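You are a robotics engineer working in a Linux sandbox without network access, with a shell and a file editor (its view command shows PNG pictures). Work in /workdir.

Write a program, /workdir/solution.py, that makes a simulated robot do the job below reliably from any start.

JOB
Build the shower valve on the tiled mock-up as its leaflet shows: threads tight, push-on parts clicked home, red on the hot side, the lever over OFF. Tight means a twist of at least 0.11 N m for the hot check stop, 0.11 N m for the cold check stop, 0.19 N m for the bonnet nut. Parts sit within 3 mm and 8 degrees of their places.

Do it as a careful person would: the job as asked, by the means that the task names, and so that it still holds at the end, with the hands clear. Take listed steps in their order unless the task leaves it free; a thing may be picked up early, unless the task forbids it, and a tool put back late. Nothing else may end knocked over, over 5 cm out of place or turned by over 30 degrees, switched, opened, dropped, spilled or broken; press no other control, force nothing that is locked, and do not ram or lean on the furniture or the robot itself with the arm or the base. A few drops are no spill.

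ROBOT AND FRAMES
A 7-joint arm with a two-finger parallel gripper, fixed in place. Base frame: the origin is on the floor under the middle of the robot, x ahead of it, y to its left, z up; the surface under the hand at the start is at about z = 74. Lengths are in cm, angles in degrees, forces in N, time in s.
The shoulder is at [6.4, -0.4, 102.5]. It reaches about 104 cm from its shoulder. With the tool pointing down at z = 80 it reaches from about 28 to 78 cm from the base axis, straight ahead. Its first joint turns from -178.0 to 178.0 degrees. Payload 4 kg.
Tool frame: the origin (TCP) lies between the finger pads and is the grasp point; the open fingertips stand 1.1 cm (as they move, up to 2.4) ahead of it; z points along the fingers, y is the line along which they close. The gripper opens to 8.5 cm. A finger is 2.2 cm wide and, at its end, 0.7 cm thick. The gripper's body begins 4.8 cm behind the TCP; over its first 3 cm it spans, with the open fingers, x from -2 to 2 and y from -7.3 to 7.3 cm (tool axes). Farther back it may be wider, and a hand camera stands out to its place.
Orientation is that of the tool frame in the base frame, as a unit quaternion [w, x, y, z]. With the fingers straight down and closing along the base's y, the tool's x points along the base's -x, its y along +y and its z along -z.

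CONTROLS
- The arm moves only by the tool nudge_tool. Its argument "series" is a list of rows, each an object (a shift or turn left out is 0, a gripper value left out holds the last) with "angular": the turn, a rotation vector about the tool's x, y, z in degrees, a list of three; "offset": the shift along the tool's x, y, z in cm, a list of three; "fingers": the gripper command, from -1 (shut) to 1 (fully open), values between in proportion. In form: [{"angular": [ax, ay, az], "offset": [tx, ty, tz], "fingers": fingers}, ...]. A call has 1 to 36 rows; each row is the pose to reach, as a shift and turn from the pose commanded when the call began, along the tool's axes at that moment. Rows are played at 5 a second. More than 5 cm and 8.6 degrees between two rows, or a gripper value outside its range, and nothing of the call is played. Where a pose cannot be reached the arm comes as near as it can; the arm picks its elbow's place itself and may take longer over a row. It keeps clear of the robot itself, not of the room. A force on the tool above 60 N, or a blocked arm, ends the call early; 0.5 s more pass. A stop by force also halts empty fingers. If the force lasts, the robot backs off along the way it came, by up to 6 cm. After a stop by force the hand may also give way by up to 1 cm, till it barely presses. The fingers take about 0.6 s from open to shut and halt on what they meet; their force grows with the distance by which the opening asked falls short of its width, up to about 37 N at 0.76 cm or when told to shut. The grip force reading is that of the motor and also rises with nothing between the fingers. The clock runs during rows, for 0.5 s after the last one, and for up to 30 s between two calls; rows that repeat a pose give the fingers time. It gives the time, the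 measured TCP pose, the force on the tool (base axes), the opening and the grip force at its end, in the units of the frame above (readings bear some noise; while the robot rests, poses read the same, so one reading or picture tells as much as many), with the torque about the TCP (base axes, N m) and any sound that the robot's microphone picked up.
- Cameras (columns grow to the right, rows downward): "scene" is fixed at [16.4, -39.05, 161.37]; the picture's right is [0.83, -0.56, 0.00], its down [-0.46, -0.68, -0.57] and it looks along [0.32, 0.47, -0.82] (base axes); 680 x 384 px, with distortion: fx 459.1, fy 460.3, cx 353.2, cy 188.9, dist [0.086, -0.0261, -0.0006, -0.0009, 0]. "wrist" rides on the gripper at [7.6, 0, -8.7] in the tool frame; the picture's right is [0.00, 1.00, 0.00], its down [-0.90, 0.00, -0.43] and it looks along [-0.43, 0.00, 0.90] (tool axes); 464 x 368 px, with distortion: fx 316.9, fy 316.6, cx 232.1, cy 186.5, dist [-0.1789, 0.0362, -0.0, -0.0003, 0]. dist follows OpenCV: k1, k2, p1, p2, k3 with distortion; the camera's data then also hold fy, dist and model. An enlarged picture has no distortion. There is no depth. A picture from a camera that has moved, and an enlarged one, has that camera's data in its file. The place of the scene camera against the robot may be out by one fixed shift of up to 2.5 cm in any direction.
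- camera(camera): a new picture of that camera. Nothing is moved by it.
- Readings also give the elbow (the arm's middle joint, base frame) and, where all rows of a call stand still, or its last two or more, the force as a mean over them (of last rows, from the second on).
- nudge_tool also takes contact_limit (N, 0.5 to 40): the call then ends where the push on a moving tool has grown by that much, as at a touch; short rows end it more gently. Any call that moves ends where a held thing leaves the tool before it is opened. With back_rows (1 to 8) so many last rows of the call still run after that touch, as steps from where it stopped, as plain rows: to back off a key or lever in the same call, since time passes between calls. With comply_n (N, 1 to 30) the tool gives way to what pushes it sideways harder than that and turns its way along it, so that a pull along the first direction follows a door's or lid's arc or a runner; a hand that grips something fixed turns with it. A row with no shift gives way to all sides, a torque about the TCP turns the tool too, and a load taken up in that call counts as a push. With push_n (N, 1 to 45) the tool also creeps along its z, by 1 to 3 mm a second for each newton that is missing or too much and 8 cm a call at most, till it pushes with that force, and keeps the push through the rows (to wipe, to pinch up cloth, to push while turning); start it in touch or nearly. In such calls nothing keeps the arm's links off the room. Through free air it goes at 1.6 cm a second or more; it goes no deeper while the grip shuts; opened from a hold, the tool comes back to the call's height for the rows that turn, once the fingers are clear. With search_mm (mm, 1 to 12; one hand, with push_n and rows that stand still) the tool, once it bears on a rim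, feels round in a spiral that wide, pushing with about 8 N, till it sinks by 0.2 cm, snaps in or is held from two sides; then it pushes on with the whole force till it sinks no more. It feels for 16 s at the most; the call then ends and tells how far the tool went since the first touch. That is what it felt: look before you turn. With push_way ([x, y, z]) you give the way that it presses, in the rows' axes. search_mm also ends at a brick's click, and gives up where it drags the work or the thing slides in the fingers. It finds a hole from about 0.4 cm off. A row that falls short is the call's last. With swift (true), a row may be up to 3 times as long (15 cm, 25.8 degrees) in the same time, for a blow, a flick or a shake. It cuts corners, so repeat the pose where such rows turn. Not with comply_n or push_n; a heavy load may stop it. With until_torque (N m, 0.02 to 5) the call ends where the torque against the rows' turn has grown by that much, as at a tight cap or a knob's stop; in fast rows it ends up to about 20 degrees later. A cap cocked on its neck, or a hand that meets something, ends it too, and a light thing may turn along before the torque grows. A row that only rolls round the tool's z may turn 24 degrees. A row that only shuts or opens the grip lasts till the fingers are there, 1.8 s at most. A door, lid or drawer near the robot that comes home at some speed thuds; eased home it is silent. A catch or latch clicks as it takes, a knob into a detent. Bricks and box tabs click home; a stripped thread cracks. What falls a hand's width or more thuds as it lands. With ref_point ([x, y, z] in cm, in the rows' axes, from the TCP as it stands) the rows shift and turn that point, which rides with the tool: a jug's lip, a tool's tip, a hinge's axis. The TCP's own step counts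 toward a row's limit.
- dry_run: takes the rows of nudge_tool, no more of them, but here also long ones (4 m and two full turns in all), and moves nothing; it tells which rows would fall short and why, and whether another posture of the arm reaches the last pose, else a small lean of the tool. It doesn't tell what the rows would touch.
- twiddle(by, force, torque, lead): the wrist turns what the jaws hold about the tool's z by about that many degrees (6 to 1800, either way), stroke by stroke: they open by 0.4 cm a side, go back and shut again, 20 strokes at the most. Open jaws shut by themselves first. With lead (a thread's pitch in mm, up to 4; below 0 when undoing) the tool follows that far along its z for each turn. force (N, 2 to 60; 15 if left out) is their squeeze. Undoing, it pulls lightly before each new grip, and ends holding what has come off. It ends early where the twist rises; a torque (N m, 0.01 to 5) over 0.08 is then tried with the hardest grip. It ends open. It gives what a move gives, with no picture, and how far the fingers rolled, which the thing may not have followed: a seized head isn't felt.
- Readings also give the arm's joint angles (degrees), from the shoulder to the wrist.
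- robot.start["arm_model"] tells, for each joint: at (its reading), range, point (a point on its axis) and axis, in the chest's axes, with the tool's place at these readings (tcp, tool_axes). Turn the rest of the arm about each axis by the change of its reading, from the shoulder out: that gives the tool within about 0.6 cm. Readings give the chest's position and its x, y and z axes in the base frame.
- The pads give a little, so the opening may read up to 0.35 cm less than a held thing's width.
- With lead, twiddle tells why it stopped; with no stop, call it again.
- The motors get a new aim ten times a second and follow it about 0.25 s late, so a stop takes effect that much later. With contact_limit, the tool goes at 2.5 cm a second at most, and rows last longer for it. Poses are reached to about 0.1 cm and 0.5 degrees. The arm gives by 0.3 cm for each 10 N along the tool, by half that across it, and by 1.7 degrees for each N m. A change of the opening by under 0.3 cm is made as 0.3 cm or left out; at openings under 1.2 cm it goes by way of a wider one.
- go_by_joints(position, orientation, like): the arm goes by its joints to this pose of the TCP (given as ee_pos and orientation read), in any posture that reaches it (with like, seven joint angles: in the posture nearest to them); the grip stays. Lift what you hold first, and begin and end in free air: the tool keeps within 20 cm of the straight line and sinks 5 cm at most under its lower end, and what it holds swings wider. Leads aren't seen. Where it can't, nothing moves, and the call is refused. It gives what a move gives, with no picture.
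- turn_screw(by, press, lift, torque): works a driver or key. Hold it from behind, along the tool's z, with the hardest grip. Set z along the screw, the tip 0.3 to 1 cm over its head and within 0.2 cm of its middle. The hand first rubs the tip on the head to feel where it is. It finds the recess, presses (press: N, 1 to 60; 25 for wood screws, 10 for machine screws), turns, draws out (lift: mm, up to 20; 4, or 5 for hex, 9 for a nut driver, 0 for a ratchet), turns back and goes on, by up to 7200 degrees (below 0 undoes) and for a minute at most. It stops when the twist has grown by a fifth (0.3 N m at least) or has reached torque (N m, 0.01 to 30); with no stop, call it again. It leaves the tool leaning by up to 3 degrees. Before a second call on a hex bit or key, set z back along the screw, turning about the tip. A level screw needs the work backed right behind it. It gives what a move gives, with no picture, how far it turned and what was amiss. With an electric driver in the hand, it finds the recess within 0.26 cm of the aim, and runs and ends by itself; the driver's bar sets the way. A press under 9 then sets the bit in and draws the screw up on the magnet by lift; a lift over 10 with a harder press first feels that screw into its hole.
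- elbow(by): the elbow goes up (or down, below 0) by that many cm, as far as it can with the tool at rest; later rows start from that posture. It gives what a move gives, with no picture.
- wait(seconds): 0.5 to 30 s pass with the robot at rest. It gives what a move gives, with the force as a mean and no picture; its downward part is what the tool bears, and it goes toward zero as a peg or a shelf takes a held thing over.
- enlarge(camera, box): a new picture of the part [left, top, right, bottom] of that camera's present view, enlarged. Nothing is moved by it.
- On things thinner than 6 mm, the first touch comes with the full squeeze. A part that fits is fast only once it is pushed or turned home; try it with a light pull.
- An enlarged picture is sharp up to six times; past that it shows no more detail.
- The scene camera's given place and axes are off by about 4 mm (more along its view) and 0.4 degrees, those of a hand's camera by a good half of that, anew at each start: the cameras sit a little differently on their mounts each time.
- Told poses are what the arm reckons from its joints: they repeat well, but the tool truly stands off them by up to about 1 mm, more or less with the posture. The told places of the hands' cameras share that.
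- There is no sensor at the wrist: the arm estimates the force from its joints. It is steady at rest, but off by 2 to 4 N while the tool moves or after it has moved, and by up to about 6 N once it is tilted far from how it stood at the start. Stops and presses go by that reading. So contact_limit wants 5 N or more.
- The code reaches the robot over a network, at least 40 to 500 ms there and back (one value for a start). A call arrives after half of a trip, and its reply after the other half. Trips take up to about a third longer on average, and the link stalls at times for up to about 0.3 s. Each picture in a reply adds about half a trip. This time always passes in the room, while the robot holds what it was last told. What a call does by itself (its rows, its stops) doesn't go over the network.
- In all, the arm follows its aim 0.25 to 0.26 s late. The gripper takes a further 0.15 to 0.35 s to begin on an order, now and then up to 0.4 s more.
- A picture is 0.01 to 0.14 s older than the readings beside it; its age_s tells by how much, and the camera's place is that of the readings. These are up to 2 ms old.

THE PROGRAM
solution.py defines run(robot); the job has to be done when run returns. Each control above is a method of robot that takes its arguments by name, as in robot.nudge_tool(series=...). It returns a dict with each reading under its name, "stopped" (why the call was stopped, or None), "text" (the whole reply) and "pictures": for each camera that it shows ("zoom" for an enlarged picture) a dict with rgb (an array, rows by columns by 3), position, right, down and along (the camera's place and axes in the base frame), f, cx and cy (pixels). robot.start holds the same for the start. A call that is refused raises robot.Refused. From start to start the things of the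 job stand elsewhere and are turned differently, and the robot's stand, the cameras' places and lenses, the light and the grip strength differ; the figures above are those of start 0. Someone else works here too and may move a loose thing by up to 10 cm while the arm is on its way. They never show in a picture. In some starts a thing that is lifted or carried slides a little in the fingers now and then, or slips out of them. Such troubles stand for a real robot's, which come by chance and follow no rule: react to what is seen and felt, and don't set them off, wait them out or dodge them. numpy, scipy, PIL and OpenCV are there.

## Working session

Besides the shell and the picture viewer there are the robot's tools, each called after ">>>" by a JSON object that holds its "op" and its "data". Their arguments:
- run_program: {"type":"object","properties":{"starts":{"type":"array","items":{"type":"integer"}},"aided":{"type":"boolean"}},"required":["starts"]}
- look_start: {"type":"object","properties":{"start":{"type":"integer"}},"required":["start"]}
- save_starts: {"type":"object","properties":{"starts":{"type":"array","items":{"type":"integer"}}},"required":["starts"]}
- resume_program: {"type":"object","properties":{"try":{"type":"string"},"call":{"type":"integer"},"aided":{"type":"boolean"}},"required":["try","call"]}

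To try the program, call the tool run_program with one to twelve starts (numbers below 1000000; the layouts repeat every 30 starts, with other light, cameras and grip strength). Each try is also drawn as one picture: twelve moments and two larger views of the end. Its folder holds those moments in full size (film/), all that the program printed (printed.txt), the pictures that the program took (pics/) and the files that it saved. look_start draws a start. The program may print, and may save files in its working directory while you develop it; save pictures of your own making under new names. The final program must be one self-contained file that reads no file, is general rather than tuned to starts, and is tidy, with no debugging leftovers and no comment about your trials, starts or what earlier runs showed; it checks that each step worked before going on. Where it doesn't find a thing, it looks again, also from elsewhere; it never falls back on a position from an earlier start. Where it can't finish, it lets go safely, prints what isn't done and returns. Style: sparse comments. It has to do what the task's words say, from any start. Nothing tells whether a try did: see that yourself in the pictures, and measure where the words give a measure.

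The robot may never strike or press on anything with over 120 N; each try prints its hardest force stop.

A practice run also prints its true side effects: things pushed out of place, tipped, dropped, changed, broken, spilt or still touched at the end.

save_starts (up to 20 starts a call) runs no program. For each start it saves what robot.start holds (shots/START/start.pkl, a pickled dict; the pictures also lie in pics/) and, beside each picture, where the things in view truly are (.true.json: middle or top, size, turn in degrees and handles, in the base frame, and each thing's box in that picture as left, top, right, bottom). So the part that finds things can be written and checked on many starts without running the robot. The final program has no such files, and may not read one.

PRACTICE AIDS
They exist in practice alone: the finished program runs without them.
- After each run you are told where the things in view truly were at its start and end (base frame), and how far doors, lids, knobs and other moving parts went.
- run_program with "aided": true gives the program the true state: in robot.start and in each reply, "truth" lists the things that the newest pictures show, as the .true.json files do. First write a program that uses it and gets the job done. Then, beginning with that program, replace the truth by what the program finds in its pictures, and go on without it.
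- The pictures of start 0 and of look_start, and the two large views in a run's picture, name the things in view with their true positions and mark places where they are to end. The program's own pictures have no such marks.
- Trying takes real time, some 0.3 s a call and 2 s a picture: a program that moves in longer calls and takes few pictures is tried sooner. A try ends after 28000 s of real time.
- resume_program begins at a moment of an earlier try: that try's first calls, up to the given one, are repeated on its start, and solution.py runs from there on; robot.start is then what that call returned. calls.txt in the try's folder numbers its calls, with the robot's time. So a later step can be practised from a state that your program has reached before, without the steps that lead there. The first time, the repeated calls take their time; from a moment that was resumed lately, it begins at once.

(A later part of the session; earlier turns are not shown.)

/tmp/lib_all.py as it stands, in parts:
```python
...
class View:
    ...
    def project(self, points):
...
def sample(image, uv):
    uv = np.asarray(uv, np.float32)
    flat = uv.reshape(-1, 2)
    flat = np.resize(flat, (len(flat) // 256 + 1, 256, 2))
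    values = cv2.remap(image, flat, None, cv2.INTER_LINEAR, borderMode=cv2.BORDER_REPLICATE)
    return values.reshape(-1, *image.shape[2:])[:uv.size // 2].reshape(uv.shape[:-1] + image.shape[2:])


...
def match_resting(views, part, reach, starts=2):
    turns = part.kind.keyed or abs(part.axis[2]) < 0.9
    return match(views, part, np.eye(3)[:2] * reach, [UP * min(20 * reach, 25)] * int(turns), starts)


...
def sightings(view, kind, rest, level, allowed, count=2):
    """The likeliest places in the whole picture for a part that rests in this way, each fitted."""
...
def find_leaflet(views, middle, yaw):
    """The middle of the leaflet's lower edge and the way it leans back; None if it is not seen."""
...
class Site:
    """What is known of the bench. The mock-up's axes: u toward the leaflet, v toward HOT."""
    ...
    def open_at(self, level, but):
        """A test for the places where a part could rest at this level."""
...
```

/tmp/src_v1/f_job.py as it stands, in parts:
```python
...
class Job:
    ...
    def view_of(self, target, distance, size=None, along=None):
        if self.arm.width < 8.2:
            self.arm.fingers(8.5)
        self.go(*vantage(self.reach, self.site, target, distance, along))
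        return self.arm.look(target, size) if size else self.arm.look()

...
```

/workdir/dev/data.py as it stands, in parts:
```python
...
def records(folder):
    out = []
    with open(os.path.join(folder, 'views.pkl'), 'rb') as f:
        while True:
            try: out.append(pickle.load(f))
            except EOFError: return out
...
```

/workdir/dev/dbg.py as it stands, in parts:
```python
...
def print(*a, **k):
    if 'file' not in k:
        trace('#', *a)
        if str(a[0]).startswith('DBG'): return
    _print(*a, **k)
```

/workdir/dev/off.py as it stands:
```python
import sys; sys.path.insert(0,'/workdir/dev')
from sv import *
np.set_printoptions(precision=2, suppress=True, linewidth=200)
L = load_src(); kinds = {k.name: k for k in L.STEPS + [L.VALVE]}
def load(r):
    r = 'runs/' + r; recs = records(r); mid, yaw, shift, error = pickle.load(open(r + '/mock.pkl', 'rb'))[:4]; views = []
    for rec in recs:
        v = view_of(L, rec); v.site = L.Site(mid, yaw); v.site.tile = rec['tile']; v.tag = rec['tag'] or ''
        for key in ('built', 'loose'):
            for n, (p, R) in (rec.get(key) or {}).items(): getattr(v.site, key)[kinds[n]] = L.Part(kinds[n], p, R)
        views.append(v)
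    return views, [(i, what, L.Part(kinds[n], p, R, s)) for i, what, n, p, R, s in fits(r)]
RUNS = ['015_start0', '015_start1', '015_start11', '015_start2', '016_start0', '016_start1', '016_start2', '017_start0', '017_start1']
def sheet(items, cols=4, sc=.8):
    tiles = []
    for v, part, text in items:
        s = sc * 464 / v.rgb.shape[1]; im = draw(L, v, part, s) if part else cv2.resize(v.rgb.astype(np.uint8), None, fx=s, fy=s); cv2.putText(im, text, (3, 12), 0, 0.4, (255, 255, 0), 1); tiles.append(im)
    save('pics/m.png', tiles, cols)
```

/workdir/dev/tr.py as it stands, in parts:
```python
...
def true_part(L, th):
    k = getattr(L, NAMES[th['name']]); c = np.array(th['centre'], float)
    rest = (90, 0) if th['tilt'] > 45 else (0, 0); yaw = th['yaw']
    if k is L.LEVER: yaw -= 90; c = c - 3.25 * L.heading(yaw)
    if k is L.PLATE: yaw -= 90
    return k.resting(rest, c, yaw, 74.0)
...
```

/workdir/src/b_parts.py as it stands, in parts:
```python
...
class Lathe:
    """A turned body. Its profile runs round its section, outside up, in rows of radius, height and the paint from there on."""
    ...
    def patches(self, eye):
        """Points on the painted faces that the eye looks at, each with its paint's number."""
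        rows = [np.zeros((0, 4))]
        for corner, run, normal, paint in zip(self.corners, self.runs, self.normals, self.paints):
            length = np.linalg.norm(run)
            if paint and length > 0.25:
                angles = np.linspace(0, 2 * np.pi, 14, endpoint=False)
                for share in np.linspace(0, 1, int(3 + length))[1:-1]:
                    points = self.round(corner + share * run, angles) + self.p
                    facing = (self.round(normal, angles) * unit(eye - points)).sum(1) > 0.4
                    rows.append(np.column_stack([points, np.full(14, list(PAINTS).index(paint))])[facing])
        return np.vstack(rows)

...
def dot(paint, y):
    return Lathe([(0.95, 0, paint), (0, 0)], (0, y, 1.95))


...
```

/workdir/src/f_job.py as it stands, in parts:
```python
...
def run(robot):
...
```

```bash
cd /workdir; grep "^[#*]" runs/019_start0/trace.txt | grep -v "survey\|first" | cut -c1-215 | head -125
```

```text
# DBG fit [ 5.998e+01  7.960e+00 -1.000e-02  5.000e-02  2.000e-02  7.000e-02
# DBG leaflet 0.3 [89.   7.4 74. ] -90.5
# DBG == hot check stop 68.5
* inspect hot check stop 0.70/19.9 at [ 35.16 -13.2   75.  ] tip 0 yaw 0 others [(-1,0.19,0,-30),(-5,0.11,-1,0)] | true ([35.2, -13.2, 75.0], 112.0, 0)
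* hover hot check stop 0.79/11.6 at [ 35.15 -13.22  75.  ] tip 0 yaw 0 | true ([35.2, -13.2, 75.0], 112.0, 0)
* held hot check stop 0.67/8.6 d [0.07 0.02 0.06] w [-0. -0.  0.] 0.71/9.2 d [-0.01  0.02  0.18] w [ 0.   0.1 -0. ] at [60.08 13.4  82.75] | true ([60.1, 13.4, 82.7], -144.0, 1)
# DBG short -0.04 
# DBG twiddle 0.2 None strokes: 6
# DBG twiddle 0.2 the twist at the wrist rose to the torque asked for stopped: the twist at the wrist rose to the torque asked for
# DBG touch -0.56
# DBG == cold check stop 240.5
* inspect cold check stop 0.71/20.7 at [44.5   4.07 75.  ] tip 0 yaw 0 others [(-1,0.19,0,180),(-5,0.11,-1,0)] | true ([44.5, 4.1, 75.0], -56.0, 0)
* hover cold check stop 0.79/12.0 at [44.48  4.1  75.  ] tip 0 yaw 0 | true ([44.5, 4.1, 75.0], -56.0, 0)
* held cold check stop 0.62/7.7 d [-0.06  0.02  0.04] w [0. 1. 0.] 0.63/8.0 d [-0.11  0.02  0.12] w [0.  0.7 0. ] at [59.88  2.38 83.18] | true ([59.9, 2.4, 83.2], -10.0, 0)
# DBG short -0.05 
# DBG twiddle 0.31 None strokes: 6
# DBG twiddle 0.33 the twist at the wrist rose to the torque asked for stopped: the twist at the wrist rose to the torque asked for
# DBG touch -0.6
# DBG == mixer cartridge 383.4
* inspect mixer cartridge 0.80/62.8 at [ 64.06 -17.98  75.75] tip 90 yaw -116 others [(-16,0.07,1,0),(-21,0.03,0,60)] | true ([64.1, -17.9, 75.7], -116.0, 90)
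* hover mixer cartridge 0.77/30.1 at [ 64.14 -17.87  75.75] tip 90 yaw -116 | true ([64.1, -17.9, 75.7], -116.0, 90)
* held mixer cartridge 0.63/20.7 d [-0.02  0.05 -0.01] w [ 0.  -0.7  0. ] 0.68/23.8 d [-0.17  0.05  0.1 ] w [-0.  2. -0.] at [59.92  7.93 86.44] | true ([59.9, 7.9, 86.4], 75.0, 0)
# DBG short 0.01 
# DBG touch -0.54
# DBG push 15 [59.96, 7.92, 85.99] [-3.1, -1.2, 14.5] 
# DBG push 25 [59.93, 7.92, 84.92] [-3.1, -0.5, 18.0] heard: snap
# DBG foot -1.78
# DBG == bonnet nut 452.5
* inspect bonnet nut 0.85/46.3 at [56.69 -8.64 75.34] tip 0 yaw 0 others [(20,0.4,-1,0),(-5,0.16,0,120),(-8,0.11,0,-30),(-18,0.05,-1,0)] | true ([56.7, -8.6, 75.3], 31.0, 0)
* hover bonnet nut 0.76/21.5 at [56.7  -8.62 75.34] tip 0 yaw 0 | true ([56.7, -8.6, 75.3], 31.0, 0)
* held bonnet nut 0.80/22.7 d [ 0.03  0.02 -0.02] w [-0.  -0.1  0. ] 0.80/22.7 d [ 0.03  0.02 -0.02] w [-0.  -0.2  0. ] at [59.91  7.9  88.87] | true ([59.9, 7.9, 88.9], 16.0, 0)
# DBG short 0.01 
# DBG twiddle 0.4 None strokes: 6
# DBG twiddle 0.39 the twist at the wrist rose to the torque asked for stopped: the twist at the wrist rose to the torque asked for
# DBG touch 0.39
# DBG == scald limit ring 606.2
* inspect scald limit ring 0.84/25.4 at [65.21 -5.62 74.8 ] tip 0 yaw 0 others [(-3,0.14,0,60)] | true ([65.2, -5.6, 74.8], 154.0, 0)
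* hover scald limit ring 0.81/12.7 at [65.2  -5.64 74.8 ] tip 0 yaw 0 | true ([65.2, -5.6, 74.8], 154.0, 0)
* held scald limit ring 0.81/12.0 d [-0.05  0.02 -0.03] w [-0. -0. -0.] 0.81/12.0 d [-0.06  0.02 -0.02] w [-0. -0. -0.] at [59.87  7.9  88.28] | true ([59.9, 7.9, 88.3], -101.0, 1)
# DBG short 0.0 
# DBG touch 2.69
# DBG push 10 [60.0, 7.93, 86.49] [-2.2, -0.1, 11.0] 
# DBG push 20 [59.98, 7.94, 86.48] [-4.2, -1.2, 20.1] 
# DBG foot 2.68
# DBG == chrome sleeve 661.4
* inspect chrome sleeve 0.75/59.3 at [ 36.75 -20.5   76.5 ] tip 0 yaw 0 others [(25,0.43,-1,0),(-6,0.15,0,120),(-15,0.09,-1,0),(-16,0.07,1,0)] | true ([36.8, -20.5, 76.5], 81.0, 0)
* hover chrome sleeve 0.75/29.5 at [ 36.73 -20.51  76.5 ] tip 0 yaw 0 | true ([36.8, -20.5, 76.5], 81.0, 0)
* held chrome sleeve 0.77/28.5 d [-0.02  0.02  0.03] w [-0.  -0.1 -0. ] 0.77/28.5 d [-0.02  0.02  0.03] w [-0.  -0.2 -0. ] at [59.99  7.94 89.86] | true ([60.0, 8.0, 89.9], 156.0, 0)
# DBG short -0.01 
# DBG touch -0.17
# DBG push 10 [59.97, 7.99, 86.93] [0.3, -1.4, 10.2] 
# DBG push 20 [59.88, 8.07, 86.88] [-3.7, 0.6, 21.3] 
# DBG foot -0.24
# DBG == trim plate 722.2
* inspect trim plate 0.52/98.1 at [42.16 24.57 75.65] tip 0 yaw -0 others [(97,0.52,1,0),(-41,0.1,1,0)] | true ([42.2, 24.6, 75.6], 90.0, 0)
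* hover trim plate 0.48/37.6 at [42.22 24.55 75.65] tip 0 yaw -0 | true ([42.2, 24.6, 75.6], 90.0, 0)
* held trim plate 0.61/51.7 d [-0.02  0.02  0.06] w [ 0.1  0.8 -7.5] 0.63/54.9 d [-0.01  0.01  0.06] w [0.  0.2 0.8] at [60.02  7.87 89.  ] | true ([60.1, 7.9, 89.0], -88.0, 0)
* held trim plate 0.64/54.9 d [-0.  0.  0.] w [-0.   0.1 -0.3] 0.64/55.3 d [-0.  0.  0.] w [-0.   0.  -0.2] at [59.96  8.03 89.09] | true ([60.0, 8.0, 89.1], -95.0, 0)
# DBG short -0.01 
* twist trim plate 0.63/58.7 at [60.02  7.92 81.45] tip 0 yaw 179 | true ([60.1, 8.0, 81.4], -96.0, 0)
# DBG touch -0.04
# DBG push 10 [59.96, 8.09, 83.32] [-2.6, -1.1, 10.6] 
# DBG push 20 [59.97, 8.01, 83.39] [-4.9, -1.7, 20.1] 
# DBG foot -0.01
# DBG == handle spline 803.7
* inspect handle spline 0.78/18.9 at [ 59.77 -26.3   74.9 ] tip 90 yaw -43 others [(12,0.55,0,150),(1,0.26,1,0),(0,0.23,1,0),(-2,0.17,-1,0)] | true ([59.8, -26.3, 74.9], 137.0, 90)
* hover handle spline 0.83/9.5 at [ 59.77 -26.25  74.9 ] tip 90 yaw -43 | true ([59.8, -26.3, 74.9], 137.0, 90)
* held handle spline 0.82/7.6 d [-0.02  0.02  0.02] w [-0.   0.2  0. ] 0.82/7.6 d [ 0.    0.02 -0.01] w [-0.   0.4  0. ] at [60.07  8.01 88.63] | true ([60.1, 7.9, 88.6], -91.0, 0)
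# DBG short 0.0 
# DBG touch 5.21
# DBG push 15 [59.97, 7.96, 89.56] [-2.7, -1.2, 15.9] 
# DBG push 25 [59.93, 7.93, 89.5] [-2.6, -1.6, 25.0] heard: snap
# DBG foot 5.11
# DBG == lever 871.0
* inspect lever 0.51/34.3 at [70.87 33.51 75.8 ] tip 0 yaw -81 others [(10,0.31,-1,0),(-1,0.21,0,0),(-6,0.17,0,-150),(-10,0.13,0,-180)] | true ([71.3, 30.3, 75.8], 8.0, 0)
* hover lever 0.63/25.6 at [70.86 33.53 75.8 ] tip 0 yaw -81 | true ([71.3, 30.3, 75.8], 8.0, 0)
* held lever 0.64/22.4 d [-0.01  0.03 -0.01] w [-0.1 -0.1  0.2] 0.64/22.3 d [-0.01  0.03 -0.01] w [-0.1  0.   0.2] at [59.89  7.93 89.91] | true ([56.6, 8.1, 89.9], -91.0, 0)
# DBG short -0.02 
* twist lever 0.62/25.0 at [59.99  7.96 86.8 ] tip 0 yaw 180 | true ([56.7, 8.0, 86.7], -91.0, 0)
# DBG touch 5.15
# DBG push 15 [59.96, 7.92, 90.94] [-1.8, 0.5, 15.6] 
# DBG push 25 [59.95, 7.91, 90.92] [-3.1, 0.8, 24.5] 
# DBG push 35 [59.91, 7.9, 90.82] [-4.4, 0.5, 35.5] heard: snap
# DBG foot 5.02
# DBG == index cap 948.4
* inspect index cap 0.79/19.4 at [ 78.65 -19.43  74.76] tip 0 yaw 0 others [(4,0.31,-1,0),(-2,0.16,0,-90)] | true ([78.6, -19.4, 74.7], 144.0, 0)
* hover index cap 0.81/9.9 at [ 78.65 -19.44  74.76] tip 0 yaw 0 | true ([78.6, -19.4, 74.7], 144.0, 0)
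* held index cap 0.30/1.3 d [-0.03  0.02 -0.01] w [0.  0.3 0. ] 0.30/1.3 d [-0.04  0.02  0.01] w [0.  0.5 0. ] at [ 60.98 -17.97  76.8 ] | true ([61.0, -17.9, 76.8], 79.0, 0)
* inspect index cap 0.71/16.9 at [ 61.03 -18.01  74.76] tip 0 yaw 0 others [(16,0.68,1,0),(2,0.27,-1,0),(-2,0.16,0,-90)] | true ([61.1, -18.0, 74.7], 79.0, 0)
* hover index cap 0.72/8.7 at [ 61.04 -18.01  74.76] tip 0 yaw 0 | true ([61.1, -18.0, 74.7], 79.0, 0)
* held index cap 0.59/6.1 d [-0.    0.01 -0.01] w [-0.  -0.4 -0. ] 0.54/5.2 d [ 0.36  0.02 -0.45] w [0.  3.7 0. ] at [ 60.98 -15.02  76.79] | true ([61.0, -15.0, 76.8], 84.0, 0)
* inspect index cap 0.72/17.0 at [ 61.01 -15.02  74.76] tip 0 yaw 0 others [(14,0.63,1,0),(2,0.25,-1,0),(1,0.25,-1,0),(-5,0.1,0,90)] | true ([61.0, -15.0, 74.7], 84.0, 0)
* hover index cap 0.74/9.0 at [ 61.   -15.04  74.76] tip 0 yaw 0 | true ([61.0, -15.0, 74.7], 84.0, 0)
* held index cap 0.60/6.2 d [ 0.03 -0.02 -0.03] w [0.  0.7 0. ] 0.60/6.2 d [ 0.37  0.02 -0.43] w [0.  4.2 0. ] at [ 61.05 -15.04  76.73] | true ([61.0, -15.0, 76.7], 89.0, 0)
* inspect index cap 0.71/16.7 at [ 60.92 -15.05  74.76] tip 0 yaw 0 others [(16,0.69,1,0),(2,0.27,-1,0),(2,0.26,0,-60),(2,0.26,-1,0)] | true ([60.9, -15.0, 74.7], 89.0, 0)
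* hover index cap 0.79/9.9 at [ 60.92 -15.07  74.76] tip 0 yaw 0 | true ([60.9, -15.0, 74.7], 89.0, 0)
* held index cap 0.65/7.0 d [-0.07  0.02 -0.05] w [-0.  0. -0.] 0.59/6.1 d [ 0.34  0.02 -0.55] w [-0.   4.1 -0. ] at [ 60.96 -15.07  76.69] | true ([61.0, -15.0, 76.7], 93.0, 0)
* inspect index cap 0.73/17.6 at [ 60.99 -15.11  74.76] tip 0 yaw 0 others [(17,0.71,1,0),(2,0.27,-1,0),(2,0.26,-1,0),(0,0.22,0,-90)] | true ([61.0, -15.1, 74.7], 93.0, 0)
* hover index cap 0.77/9.5 at [ 61.03 -15.08  74.76] tip 0 yaw 0 | true ([61.0, -15.1, 74.7], 93.0, 0)
* held index cap 0.60/6.3 d [-0.06  0.02 -0.04] w [-0.  0.  0.] 0.60/6.3 d [-0.06  0.02 -0.04] w [ 0.  -0.2 -0. ] at [ 60.95 -14.97  76.69] | true ([61.0, -14.9, 76.7], 97.0, 0)
* inspect index cap 0.74/17.6 at [ 60.96 -15.04  74.76] tip 0 yaw 0 others [(17,0.7,1,0),(2,0.26,0,-90),(2,0.26,-1,0)] | true ([61.0, -15.0, 74.7], 98.0, 0)
* hover index cap 0.74/9.0 at [ 61.   -15.06  74.76] tip 0 yaw 0 | true ([61.0, -15.0, 74.7], 98.0, 0)
* held index cap 0.62/6.6 d [-0.09  0.02 -0.06] w [ 0.  -0.1 -0. ] 0.59/6.2 d [ 0.11  0.05 -0.29] w [-0.   1.9  0. ] at [ 60.88 -15.    76.8 ] | true ([60.9, -15.0, 76.8], 103.0, 0)
* inspect index cap 0.72/17.0 at [ 61.1  -15.04  74.76] tip 0 yaw 0 others [(17,0.71,1,0),(3,0.29,-1,0),(2,0.27,-1,0),(-5,0.11,0,60)] | true ([61.1, -15.0, 74.7], 103.0, 0)
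* hover index cap 0.74/9.1 at [ 61.09 -15.07  74.76] tip 0 yaw 0 | true ([61.1, -15.0, 74.7], 103.0, 0)
* held index cap 0.60/6.2 d [-0.04  0.02  0.03] w [-0.   0.5 -0. ] 0.56/5.7 d [ 0.36  0.02 -0.45] w [-0.   4.3 -0. ] at [ 61.01 -15.11  76.69] | true ([61.0, -15.1, 76.7], 108.0, 0)
* inspect index cap 0.72/17.0 at [ 61.04 -15.07  74.76] tip 0 yaw 0 others [(17,0.71,1,0),(1,0.25,-1,0),(1,0.24,-1,0),(-5,0.09,0,60)] | true ([61.0, -15.1, 74.7], 108.0, 0)
* hover index cap 0.75/9.2 at [ 61.07 -15.11  74.76] tip 0 yaw 0 | true ([61.0, -15.1, 74.7], 108.0, 0)
* held index cap 0.57/5.8 d [-0.03  0.01  0.03] w [-0.   0.8  0. ] 0.57/5.9 d [ 0.35  0.02 -0.44] w [-0.   4.5  0. ] at [ 60.97 -15.07  76.7 ] | true ([60.9, -15.0, 76.7], 113.0, 0)
* inspect index cap 0.71/16.8 at [ 60.98 -15.01  74.79] tip 0 yaw -8 others [(16,0.7,1,0),(2,0.26,-1,0),(-5,0.09,0,60)] | true ([61.0, -15.0, 74.7], 113.0, 0)
* hover index cap 0.74/8.9 at [ 60.99 -15.03  74.79] tip 0 yaw -8 | true ([61.0, -15.0, 74.7], 113.0, 0)
* held index cap 0.57/5.9 d [-0.06  0.02  0.02] w [0.  0.8 0. ] 0.54/5.5 d [ 0.09 -0.01 -0.18] w [0.  1.7 0. ] at [ 60.96 -15.04  76.72] | true ([60.9, -15.0, 76.7], 118.0, 0)
* inspect index cap 0.73/17.2 at [ 60.95 -15.05  74.76] tip 0 yaw 0 others [(16,0.7,1,0),(2,0.26,-1,0),(-4,0.11,0,60)] | true ([61.0, -15.0, 74.7], 118.0, 0)
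* hover index cap 0.78/9.7 at [ 60.94 -15.06  74.76] tip 0 yaw 0 | true ([61.0, -15.0, 74.7], 118.0, 0)
* held index cap 0.61/6.4 d [0.04 0.02 0.03] w [ 0.  -0.1 -0. ] 0.59/6.0 d [ 0.11  0.04 -0.07] w [-0.   0.5  0. ] at [ 61.04 -15.04  76.76] | true ([61.0, -15.0, 76.7], 123.0, 0)
* inspect index cap 0.71/16.5 at [ 61.05 -15.    74.77] tip 0 yaw -69 others [(15,0.66,1,0),(2,0.27,0,-90),(2,0.27,-1,0)] | true ([61.1, -15.0, 74.7], 123.0, 0)
* hover index cap 0.75/9.2 at [ 61.04 -15.    74.77] tip 0 yaw -69 | true ([61.1, -15.0, 74.7], 123.0, 0)
* held index cap 0.63/6.6 d [ 0.01 -0.01 -0.04] w [-0.   0.5  0. ] 0.60/6.4 d [ 0.38  0.01 -0.49] w [-0.   4.3  0. ] at [ 60.98 -14.97  76.77] | true ([61.0, -15.0, 76.8], 128.0, 0)
* inspect index cap 0.71/16.7 at [ 61.01 -15.17  74.76] tip 0 yaw 110 others [(3,0.29,-1,0),(3,0.28,-1,0),(-4,0.14,0,-60)] | true ([61.0, -15.1, 74.7], 128.0, 0)
* hover index cap 0.77/9.6 at [ 61.02 -15.16  74.76] tip 0 yaw 110 | true ([61.0, -15.1, 74.7], 128.0, 0)
* held index cap 0.59/6.1 d [ 0.02 -0.02 -0.04] w [ 0.   0.5 -0. ] 0.58/5.8 d [ 0.32  0.01 -0.4 ] w [ 0.   3.5 -0. ] at [ 61.02 -15.05  76.83] | true ([61.0, -15.0, 76.8], 133.0, 1)
* inspect index cap 0.72/17.2 at [ 60.96 -15.15  74.79] tip 0 yaw -19 others [(2,0.25,-1,0),(-3,0.14,0,60)] | true ([61.0, -15.1, 74.7], 133.0, 0)
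* hover index cap 0.74/8.9 at [ 60.97 -15.16  74.79] tip 0 yaw -19 | true ([61.0, -15.1, 74.7], 133.0, 0)
* held index cap 0.62/6.5 d [-0.01  0.02 -0.  ] w [-0.   0.1  0. ] 0.59/6.2 d [ 0.38  0.02 -0.47] w [-0.   4.5  0. ] at [ 61.05 -15.05  76.75] | true ([61.0, -15.0, 76.7], 138.0, 0)
* inspect index cap 0.74/17.5 at [ 60.99 -15.01  74.76] tip 0 yaw 0 others [(17,0.73,1,0),(3,0.3,-1,0),(2,0.27,-1,0),(-2,0.16,0,60)] | true ([61.0, -15.0, 74.7], 138.0, 0)
```

```bash
cd /workdir && grep "^[#*]" runs/019_start3/trace.txt | cut -c1-200 | head -16; grep -n "view.*plate" runs/019_start0/trace.txt runs/019_start2/trace.txt | tr '\n' ' '; grep "^[#*]" runs/019_start2/trace.txt | sed -n '/== trim/,$p' | cut -c1-200 | head -22
```

```text
# DBG fit [ 4.461e+01 -4.734e+01 -4.498e+01  9.000e-02  6.000e-02 -5.000e-02
# DBG leaflet 0.3 [ 63.2 -68.1  74. ] -132.5
* survey trim plate 0.36/23.1 at [ 49.49 -20.58  75.65] tip 0 yaw -128 | true ([49.5, -20.7, 75.6], -39.0, 0)
* survey mixer cartridge 0.68/25.6 at [ 30.94 -79.86  75.75] tip 90 yaw -170 | true ([30.8, -79.9, 75.7], -171.0, 90)
* survey bonnet nut 0.85/24.0 at [ 21.18 -60.36  75.34] tip 0 yaw 0 | true ([21.1, -60.4, 75.3], -91.0, 0)
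* survey scald limit ring 0.85/13.7 at [ 26.74 -35.84  74.8 ] tip 0 yaw 0 | true ([26.7, -35.9, 74.8], 121.0, 0)
* survey hot check stop 0.86/13.8 at [ 23.26 -67.42  75.  ] tip 0 yaw 0 | true ([23.2, -67.5, 75.0], 13.0, 0)
* survey cold check stop 0.85/13.9 at [ 35.2  -64.11  75.  ] tip 0 yaw 0 | true ([35.1, -64.2, 75.0], 131.0, 0)
* survey handle spline 0.59/4.3 at [ 50.09 -59.17  74.9 ] tip 90 yaw -46 | true ([49.9, -59.2, 74.9], 135.0, 90)
* survey index cap 0.94/12.4 at [ 27.62 -40.72  74.76] tip 0 yaw 0 | true ([27.5, -40.9, 74.7], -145.0, 0)
* survey chrome sleeve 0.34/5.3 at [ 59.99 -36.17  76.5 ] tip 0 yaw 0 | true ([8.5, -57.2, 76.5], 59.0, 0)
* survey lever 0.28/3.5 at [ 22.4  -67.18  75.8 ] tip 0 yaw 125 | true ([64.0, -33.7, 75.8], 119.0, 0)
# DBG == hot check stop 50.1
* first hot check stop 0.73/11.0 at [ 23.29 -67.48  75.  ] tip 0 yaw 0 others [(-1,0.16,1,0),(-4,0.05,0,120)] | true ([23.2, -67.5, 75.0], 13.0, 0)
* inspect hot check stop 0.69/19.8 at [ 23.31 -67.49  75.  ] tip 0 yaw 0 others [(-5,0.1,0,120),(-5,0.1,-1,0)] | true ([23.2, -67.5, 75.0], 13.0, 0)
# hot check stop: the hand cannot take it where it lies
runs/019_start0/trace.txt:335:  view 39 inspect trim plate runs/019_start0/trace.txt:338:  view 40 inspect trim plate runs/019_start0/trace.txt:344:  view 41 hover trim plate runs/019_start0/trace.txt:355:  view 42 held trim plate runs/019_start0/trace.txt:358:  view 43 held trim plate runs/019_start0/trace.txt:370:  view 44 twist trim plate runs/019_start2/trace.txt:328:  view 39 inspect trim plate runs/019_start2/trace.txt:331:  view 40 inspect trim plate runs/019_start2/trace.txt:337:  view 41 hover trim plate runs/019_start2/trace.txt:341:  view 42 hover trim plate runs/019_start2/trace.txt:353:  view 43 held trim plate runs/019_start2/trace.txt:363: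  view 44 twist trim plate runs/019_start2/trace.txt:368:  view 45 inspect trim plate runs/019_start2/trace.txt:371:  view 46 inspect trim plate runs/019_start2/trace.txt:376:  view 47 hover trim plate runs/019_start2/trace.txt:388:  view 48 held trim plate runs/019_start2/trace.txt:391:  view 49 held trim plate runs/019_start2/trace.txt:401:  view 50 twist trim plate # DBG == trim plate 714.5
* first trim plate 0.51/48.2 at [51.07 21.92 75.65] tip 0 yaw 97 others [(-23,0.08,1,0)] | true ([51.1, 21.9, 75.6], -173.0, 0)
* inspect trim plate 0.56/116.6 at [51.16 21.94 75.63] tip 2 yaw 93 others [(94,0.49,1,0)] | true ([51.1, 21.9, 75.6], -173.0, 0)
* hover trim plate 0.37/21.3 at [51.11 21.93 75.63] tip 2 yaw 98 | true ([51.1, 21.9, 75.6], -173.0, 0)
* hover trim plate 0.37/20.9 at [51.1  21.96 75.63] tip 2 yaw 98 | true ([51.1, 21.9, 75.6], -173.0, 0)
* held trim plate 0.38/21.3 d [ 0.01 -0.05  0.01] w [ 0.   0.4 -0.3] 0.37/19.0 d [ 0.01 -0.05  0.05] w [ 0.   0.5 -0.7] at [64.99  2.99 89.  ] | true ([65.0, 3.0, 89.1], -91.0, 3)
# DBG short 0.11 
* twist trim plate 0.72/70.4 at [65.06  2.92 81.45] tip 0 yaw 175 | true ([65.1, 3.0, 81.4], -91.0, 0)
# trim plate: it is turned by 5 degrees
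* first trim plate 0.71/70.0 at [65.04  2.93 81.45] tip 0 yaw 175 others [(37,0.48,1,0),(-12,0.13,1,0),(-18,0.08,1,0)] | true ([65.1, 3.0, 81.4], -91.0, 0)
* inspect trim plate 0.60/109.5 at [65.06  2.88 81.45] tip 0 yaw 174 others [(109,0.6,1,0),(70,0.47,1,0),(-39,0.08,1,0)] | true ([65.1, 3.0, 81.4], -91.0, 0)
* hover trim plate 0.52/34.5 at [65.05  2.94 81.45] tip 0 yaw 174 | true ([65.1, 3.0, 81.4], -91.0, 0)
* held trim plate 0.55/42.9 d [-0.01 -0.01  0.01] w [-0.2  0.3 -9.7] 0.51/37.4 d [-0.02 -0.    0.02] w [ -0.1   0.4 -10.4] at [65.04  2.92 89.1 ] | true ([65.0, 2.9, 89.1], -85.0, 0)
* held trim plate 0.55/44.2 d [-0.01  0.    0.01] w [-0.   0.1 -0.7] 0.55/44.4 d [-0.01  0.    0.01] w [-0.   0.1 -0.7] at [65.06  2.98 89.07] | true ([65.0, 3.0, 89.1], -95.0, 0)
# DBG short -0.04 
* twist trim plate 0.56/48.7 at [65.07  2.89 81.45] tip 0 yaw 180 | true ([65.1, 2.9, 81.4], -95.0, 0)
# DBG touch -0.04
# DBG push 10 [65.0, 2.92, 83.32] [-0.3, -0.8, 9.3] 
# DBG push 20 [65.01, 2.94, 83.4] [-1.4, -1.5, 20.2] 
# DBG foot 0.0
# DBG == handle spline 849.8
* first handle spline 0.41/3.7 at [ 53.21 -10.38  74.9 ] tip 90 yaw 121 others [(3,0.38,0,120),(1,0.3,1,0),(-1,0.17,-1,0),(-2,0.12,-1,0)] | true ([53.4, -10.3, 74.9], -148.0, 90)
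```

```bash
cd /workdir && python3 dev/sv.py 3 1.1 019_start0:39+,42+,44+ 019_start2:40+,44+,48+; grep "^[#*]" runs/019_start2/trace.txt | sed -n '/== handle/,$p' | cut -c1-200 | head -6; grep "^[#*] survey" runs/019_start[012]/trace.txt | cut -c11-170 | grep "sleeve\|lever\|plate"
```

```text
# DBG == handle spline 849.8
* first handle spline 0.41/3.7 at [ 53.21 -10.38  74.9 ] tip 90 yaw 121 others [(3,0.38,0,120),(1,0.3,1,0),(-1,0.17,-1,0),(-2,0.12,-1,0)] | true ([53.4, -10.3, 74.9], -148.0, 90)
* inspect handle spline 0.29/2.9 at [ 53.21 -10.36  74.9 ] tip 90 yaw 120 others [(3,0.29,0,120),(3,0.28,0,120),(2,0.3,0,-60),(-1,0.2,1,0)] | true ([53.4, -10.3, 74.9], -148.0, 90)
* sight handle spline 0.63/8.5 at [64.41 -2.69 82.8 ] tip 180 yaw 0 | true ([53.4, -10.3, 74.9], -148.0, 90)
* first handle spline 0.64/6.7 at [64.36 -1.89 81.89] tip 151 yaw 168 others [(3,0.38,-1,0),(3,0.37,-1,0),(0,0.21,1,0),(-1,0.13,1,0)] | true ([53.4, -10.3, 74.9], -148.0, 90)
* inspect handle spline 0.59/9.7 at [64.44 -1.93 80.9 ] tip 168 yaw 167 others [(4,0.34,-1,0),(0,0.23,-1,0),(-1,0.19,-1,0),(-5,0.08,1,0)] | true ([53.4, -10.3, 74.9], -148.0, 90)
tart0/trace.txt:* survey trim plate 0.59/69.0 at [42.15 24.53 75.65] tip 0 yaw 2 | true ([42.2, 24.6, 75.6], 90.0, 0)
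tart0/trace.txt:* survey chrome sleeve 0.69/27.2 at [ 36.76 -20.55  76.5 ] tip 0 yaw 0 | true ([36.8, -20.5, 76.5], 81.0, 0)
tart0/trace.txt:* survey lever 0.50/14.1 at [70.83 33.47 75.8 ] tip 0 yaw -81 | true ([71.3, 30.3, 75.8], 8.0, 0)
tart1/trace.txt:* survey trim plate 0.32/17.4 at [49.83 23.9  75.65] tip 0 yaw -151 | true ([49.9, 23.8, 75.6], -60.0, 0)
tart1/trace.txt:* survey chrome sleeve 0.62/24.6 at [ 83.88 -28.24  76.5 ] tip 0 yaw 0 | true ([83.9, -28.4, 76.5], -55.0, 0)
tart1/trace.txt:* survey lever 0.56/20.9 at [79.28 26.68 75.8 ] tip 0 yaw 140 | true ([76.9, 28.9, 75.8], -133.0, 0)
tart2/trace.txt:* survey trim plate 0.36/22.8 at [51.1  21.94 75.65] tip 0 yaw 96 | true ([51.1, 21.9, 75.6], -173.0, 0)
tart2/trace.txt:* survey chrome sleeve 0.67/23.0 at [ 69.68 -23.65  76.5 ] tip 0 yaw 0 | true ([69.7, -23.6, 76.5], 113.0, 0)
tart2/trace.txt:* survey lever 0.61/24.2 at [84.19 29.78 75.8 ] tip 0 yaw 116 | true ([82.8, 32.8, 75.8], -155.0, 0)
```

View /workdir/pics/m.png

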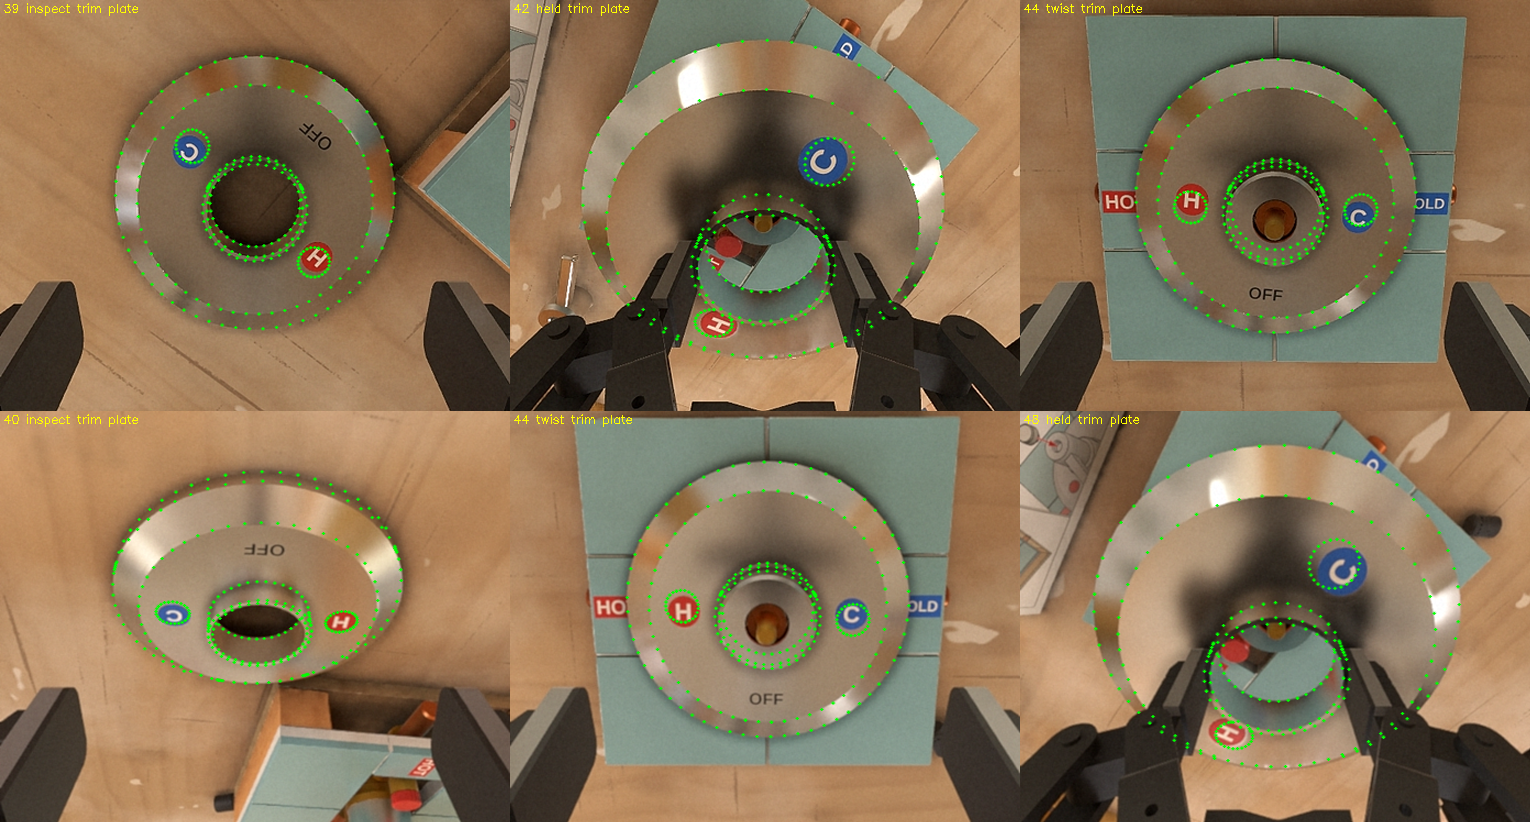

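```bash
cd /workdir && grep -n "view.*spline" runs/019_start2/trace.txt | head -5 | tr '\n' ' '; python3 dev/sv.py 4 0.8 019_start3:9,10,11,12,13,14 019_start2:51+,52+
```

```text
421:  view 51 inspect handle spline 424:  view 52 inspect handle spline 427:  view 53 search handle spline 430:  view 54 inspect handle spline 436:  view 55 inspect handle spline 
```

View /workdir/pics/m.png

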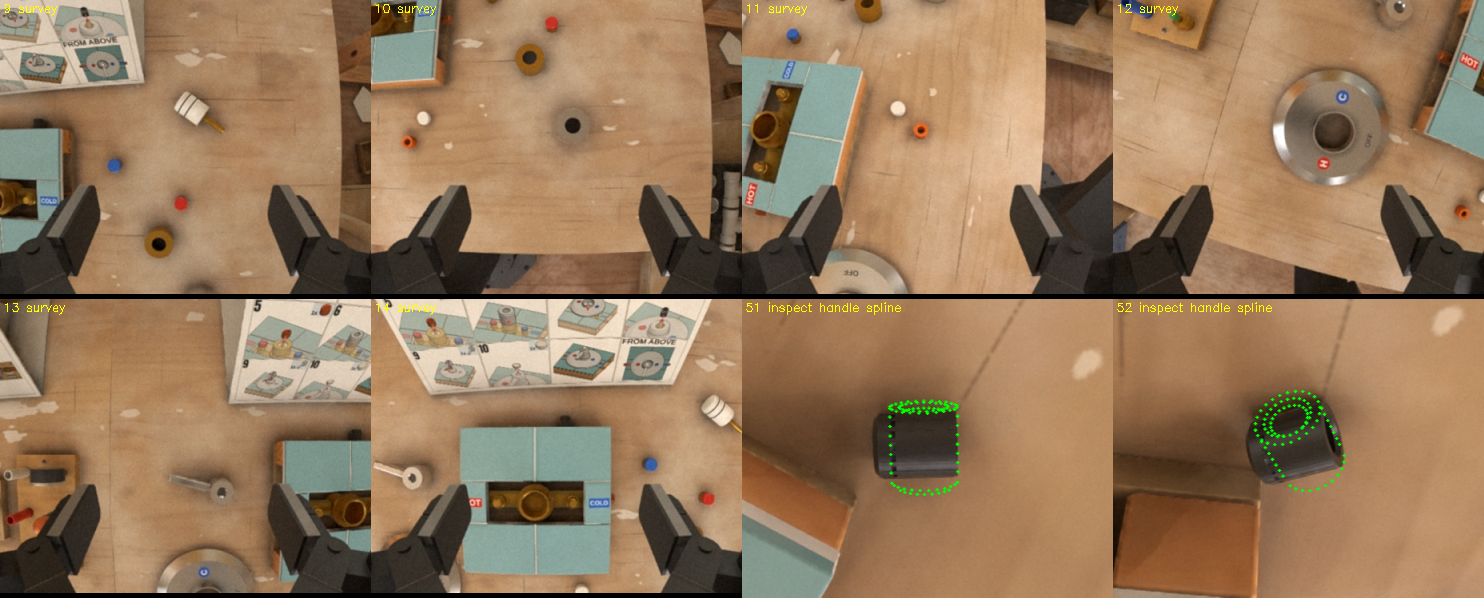

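```bash
cd /workdir && python3 - <<'E'
s = open('src/b_parts.py').read()
s = s.replace('''            if paint and length > 0.25:
                angles = np.linspace(0, 2 * np.pi, 14, endpoint=False)
                for share in np.linspace(0, 1, int(3 + length))[1:-1]:
''', '''            if paint and length > 0.22:
                angles = np.linspace(0, 2 * np.pi, 14, endpoint=False)
                for share in np.linspace(0, 1, int(3 + length))[1:-1] ** (2 if corner[0] == -run[0] else 1):
''').replace("Lathe([(0.95, 0, paint), (0, 0)]", "Lathe([(1.0, 0, paint), (0, 0)]")
open('src/b_parts.py', 'w').write(s)
E
ls runs/012_start1 runs/013_start0 runs/014_start0; cat > dev/g3.py <<'E'
from off import *
import time
def survey_views(r):
    r = 'runs/' + r; recs = records(r); mid, yaw, shift, error = pickle.load(open(r + '/mock.pkl', 'rb'))[:4]; site = L.Site(mid, yaw); views = []; truth = {}
    for rec in recs:
        rec['shift'], rec['error'] = shift, error
        if rec['tag'] in ('survey', 'calib'):
            v = view_of(L, rec); v.site = site; v.tag = rec['tag']; views.append(v)
            for t in rec['truth'] or []:
                if t['name'] in NAMES: truth[getattr(L, NAMES[t['name']])] = true_part(L, t)
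    spots = np.array([site.at(u, v, L.TILE) for u in (-6, 6) for v in (-6, -3, 3, 6)])
    site.tile = np.median([L.sample(v.log, v.project(spots)) for v in views[3:6] if v.tag == 'calib'] or [L.sample(views[0].log, views[0].project(spots))], axis=(0, 1))
    return site, [v for v in views if v.tag == 'survey'], truth
if __name__ == '__main__':
  for r in sys.argv[1:]:
    site, views, truth = survey_views(r)
    site.leaflet = L.find_leaflet(views, site.middle, site.yaw); out = []
    for k in (L.PLATE, L.SPLINE, L.SLEEVE, L.LEVER):
        site.loose = {kk: p for kk, p in truth.items() if kk is not k}
        found = [p for v in views for p in L.sightings(v, k, k.rests[0], 74., site.open_at(74., k))]
        d = [np.linalg.norm(p.middle - truth[k].middle) for p in found]
        at = max(L.match_resting([v], truth[k], .3).score for v in views)
        out.append(f"{k.name[-6:]} T {max([p.score for p, x in zip(found, d) if x < 1] + [0]):.2f} ({at:.2f}) F {max([p.score for p, x in zip(found, d) if x > 1] + [0]):.2f}")
    print(r, len(views), *out, sep=' | ')
E
(python3 dev/g3.py 019_start0 019_start1 019_start2 019_start3 015_start11 012_start4 & python3 dev/g3.py 012_start5 012_start6 012_start7 012_start8 012_start3; wait) 2>&1 | grep -v DBG
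```

```text
runs/012_start1:
calls.txt
film
film.png
mock.pkl
pics
printed.txt
solution.py
trace.txt
views.pkl

runs/013_start0:
calls.txt
film
film.png
pics
printed.txt
solution.py
trace.txt

runs/014_start0:
calls.txt
film
film.png
fits.pkl
mock.pkl
pics
printed.txt
solution.py
trace.txt
views.pkl
012_start5 | 6 |  plate T 0.42 (0.43) F 0.13 | spline T 0.52 (0.71) F 0.39 | sleeve T 0.86 (0.85) F 0.27 | lever T 0.70 (0.71) F 0.34
012_start6 | 6 |  plate T 0.42 (0.40) F 0.13 | spline T 0.68 (0.67) F 0.35 | sleeve T 0.47 (0.47) F 0.25 | lever T 0.60 (0.60) F 0.34
012_start7 | 6 |  plate T 0.47 (0.48) F 0.10 | spline T 0.72 (0.81) F 0.42 | sleeve T 0.80 (0.81) F 0.30 | lever T 0.66 (0.67) F 0.28
012_start8 | 5 |  plate T 0.53 (0.55) F 0.14 | spline T 0.64 (0.65) F 0.41 | sleeve T 0.66 (0.66) F 0.28 | lever T 0.68 (0.68) F 0.36
012_start3 | 6 |  plate T 0.39 (0.39) F 0.10 | spline T 0.28 (0.24) F 0.44 | sleeve T 0.47 (0.45) F 0.27 | lever T 0.61 (0.65) F 0.30
019_start0 | 6 |  plate T 0.57 (0.57) F 0.09 | spline T 0.75 (0.81) F 0.50 | sleeve T 0.69 (0.69) F 0.32 | lever T 0.50 (0.52) F 0.28
019_start1 | 6 |  plate T 0.36 (0.37) F 0.10 | spline T 0.69 (0.73) F 0.38 | sleeve T 0.62 (0.62) F 0.34 | lever T 0.56 (0.55) F 0.30
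019_start2 | 6 |  plate T 0.40 (0.40) F 0.11 | spline T 0.48 (0.61) F 0.35 | sleeve T 0.67 (0.66) F 0.30 | lever T 0.61 (0.61) F 0.28
019_start3 | 6 |  plate T 0.47 (0.47) F 0.07 | spline T 0.59 (0.55) F 0.39 | sleeve T 0.34 (0.34) F 0.27 | lever T 0.64 (0.64) F 0.31
015_start11 | 6 |  plate T 0.55 (0.56) F 0.11 | spline T 0.77 (0.75) F 0.39 | sleeve T 0.52 (0.51) F 0.31 | lever T 0.47 (0.49) F 0.36
012_start4 | 6 |  plate T 0.36 (0.35) F 0.08 | spline T 0.60 (0.61) F 0.29 | sleeve T 0.54 (0.55) F 0.23 | lever T 0.51 (0.51) F 0.30
```

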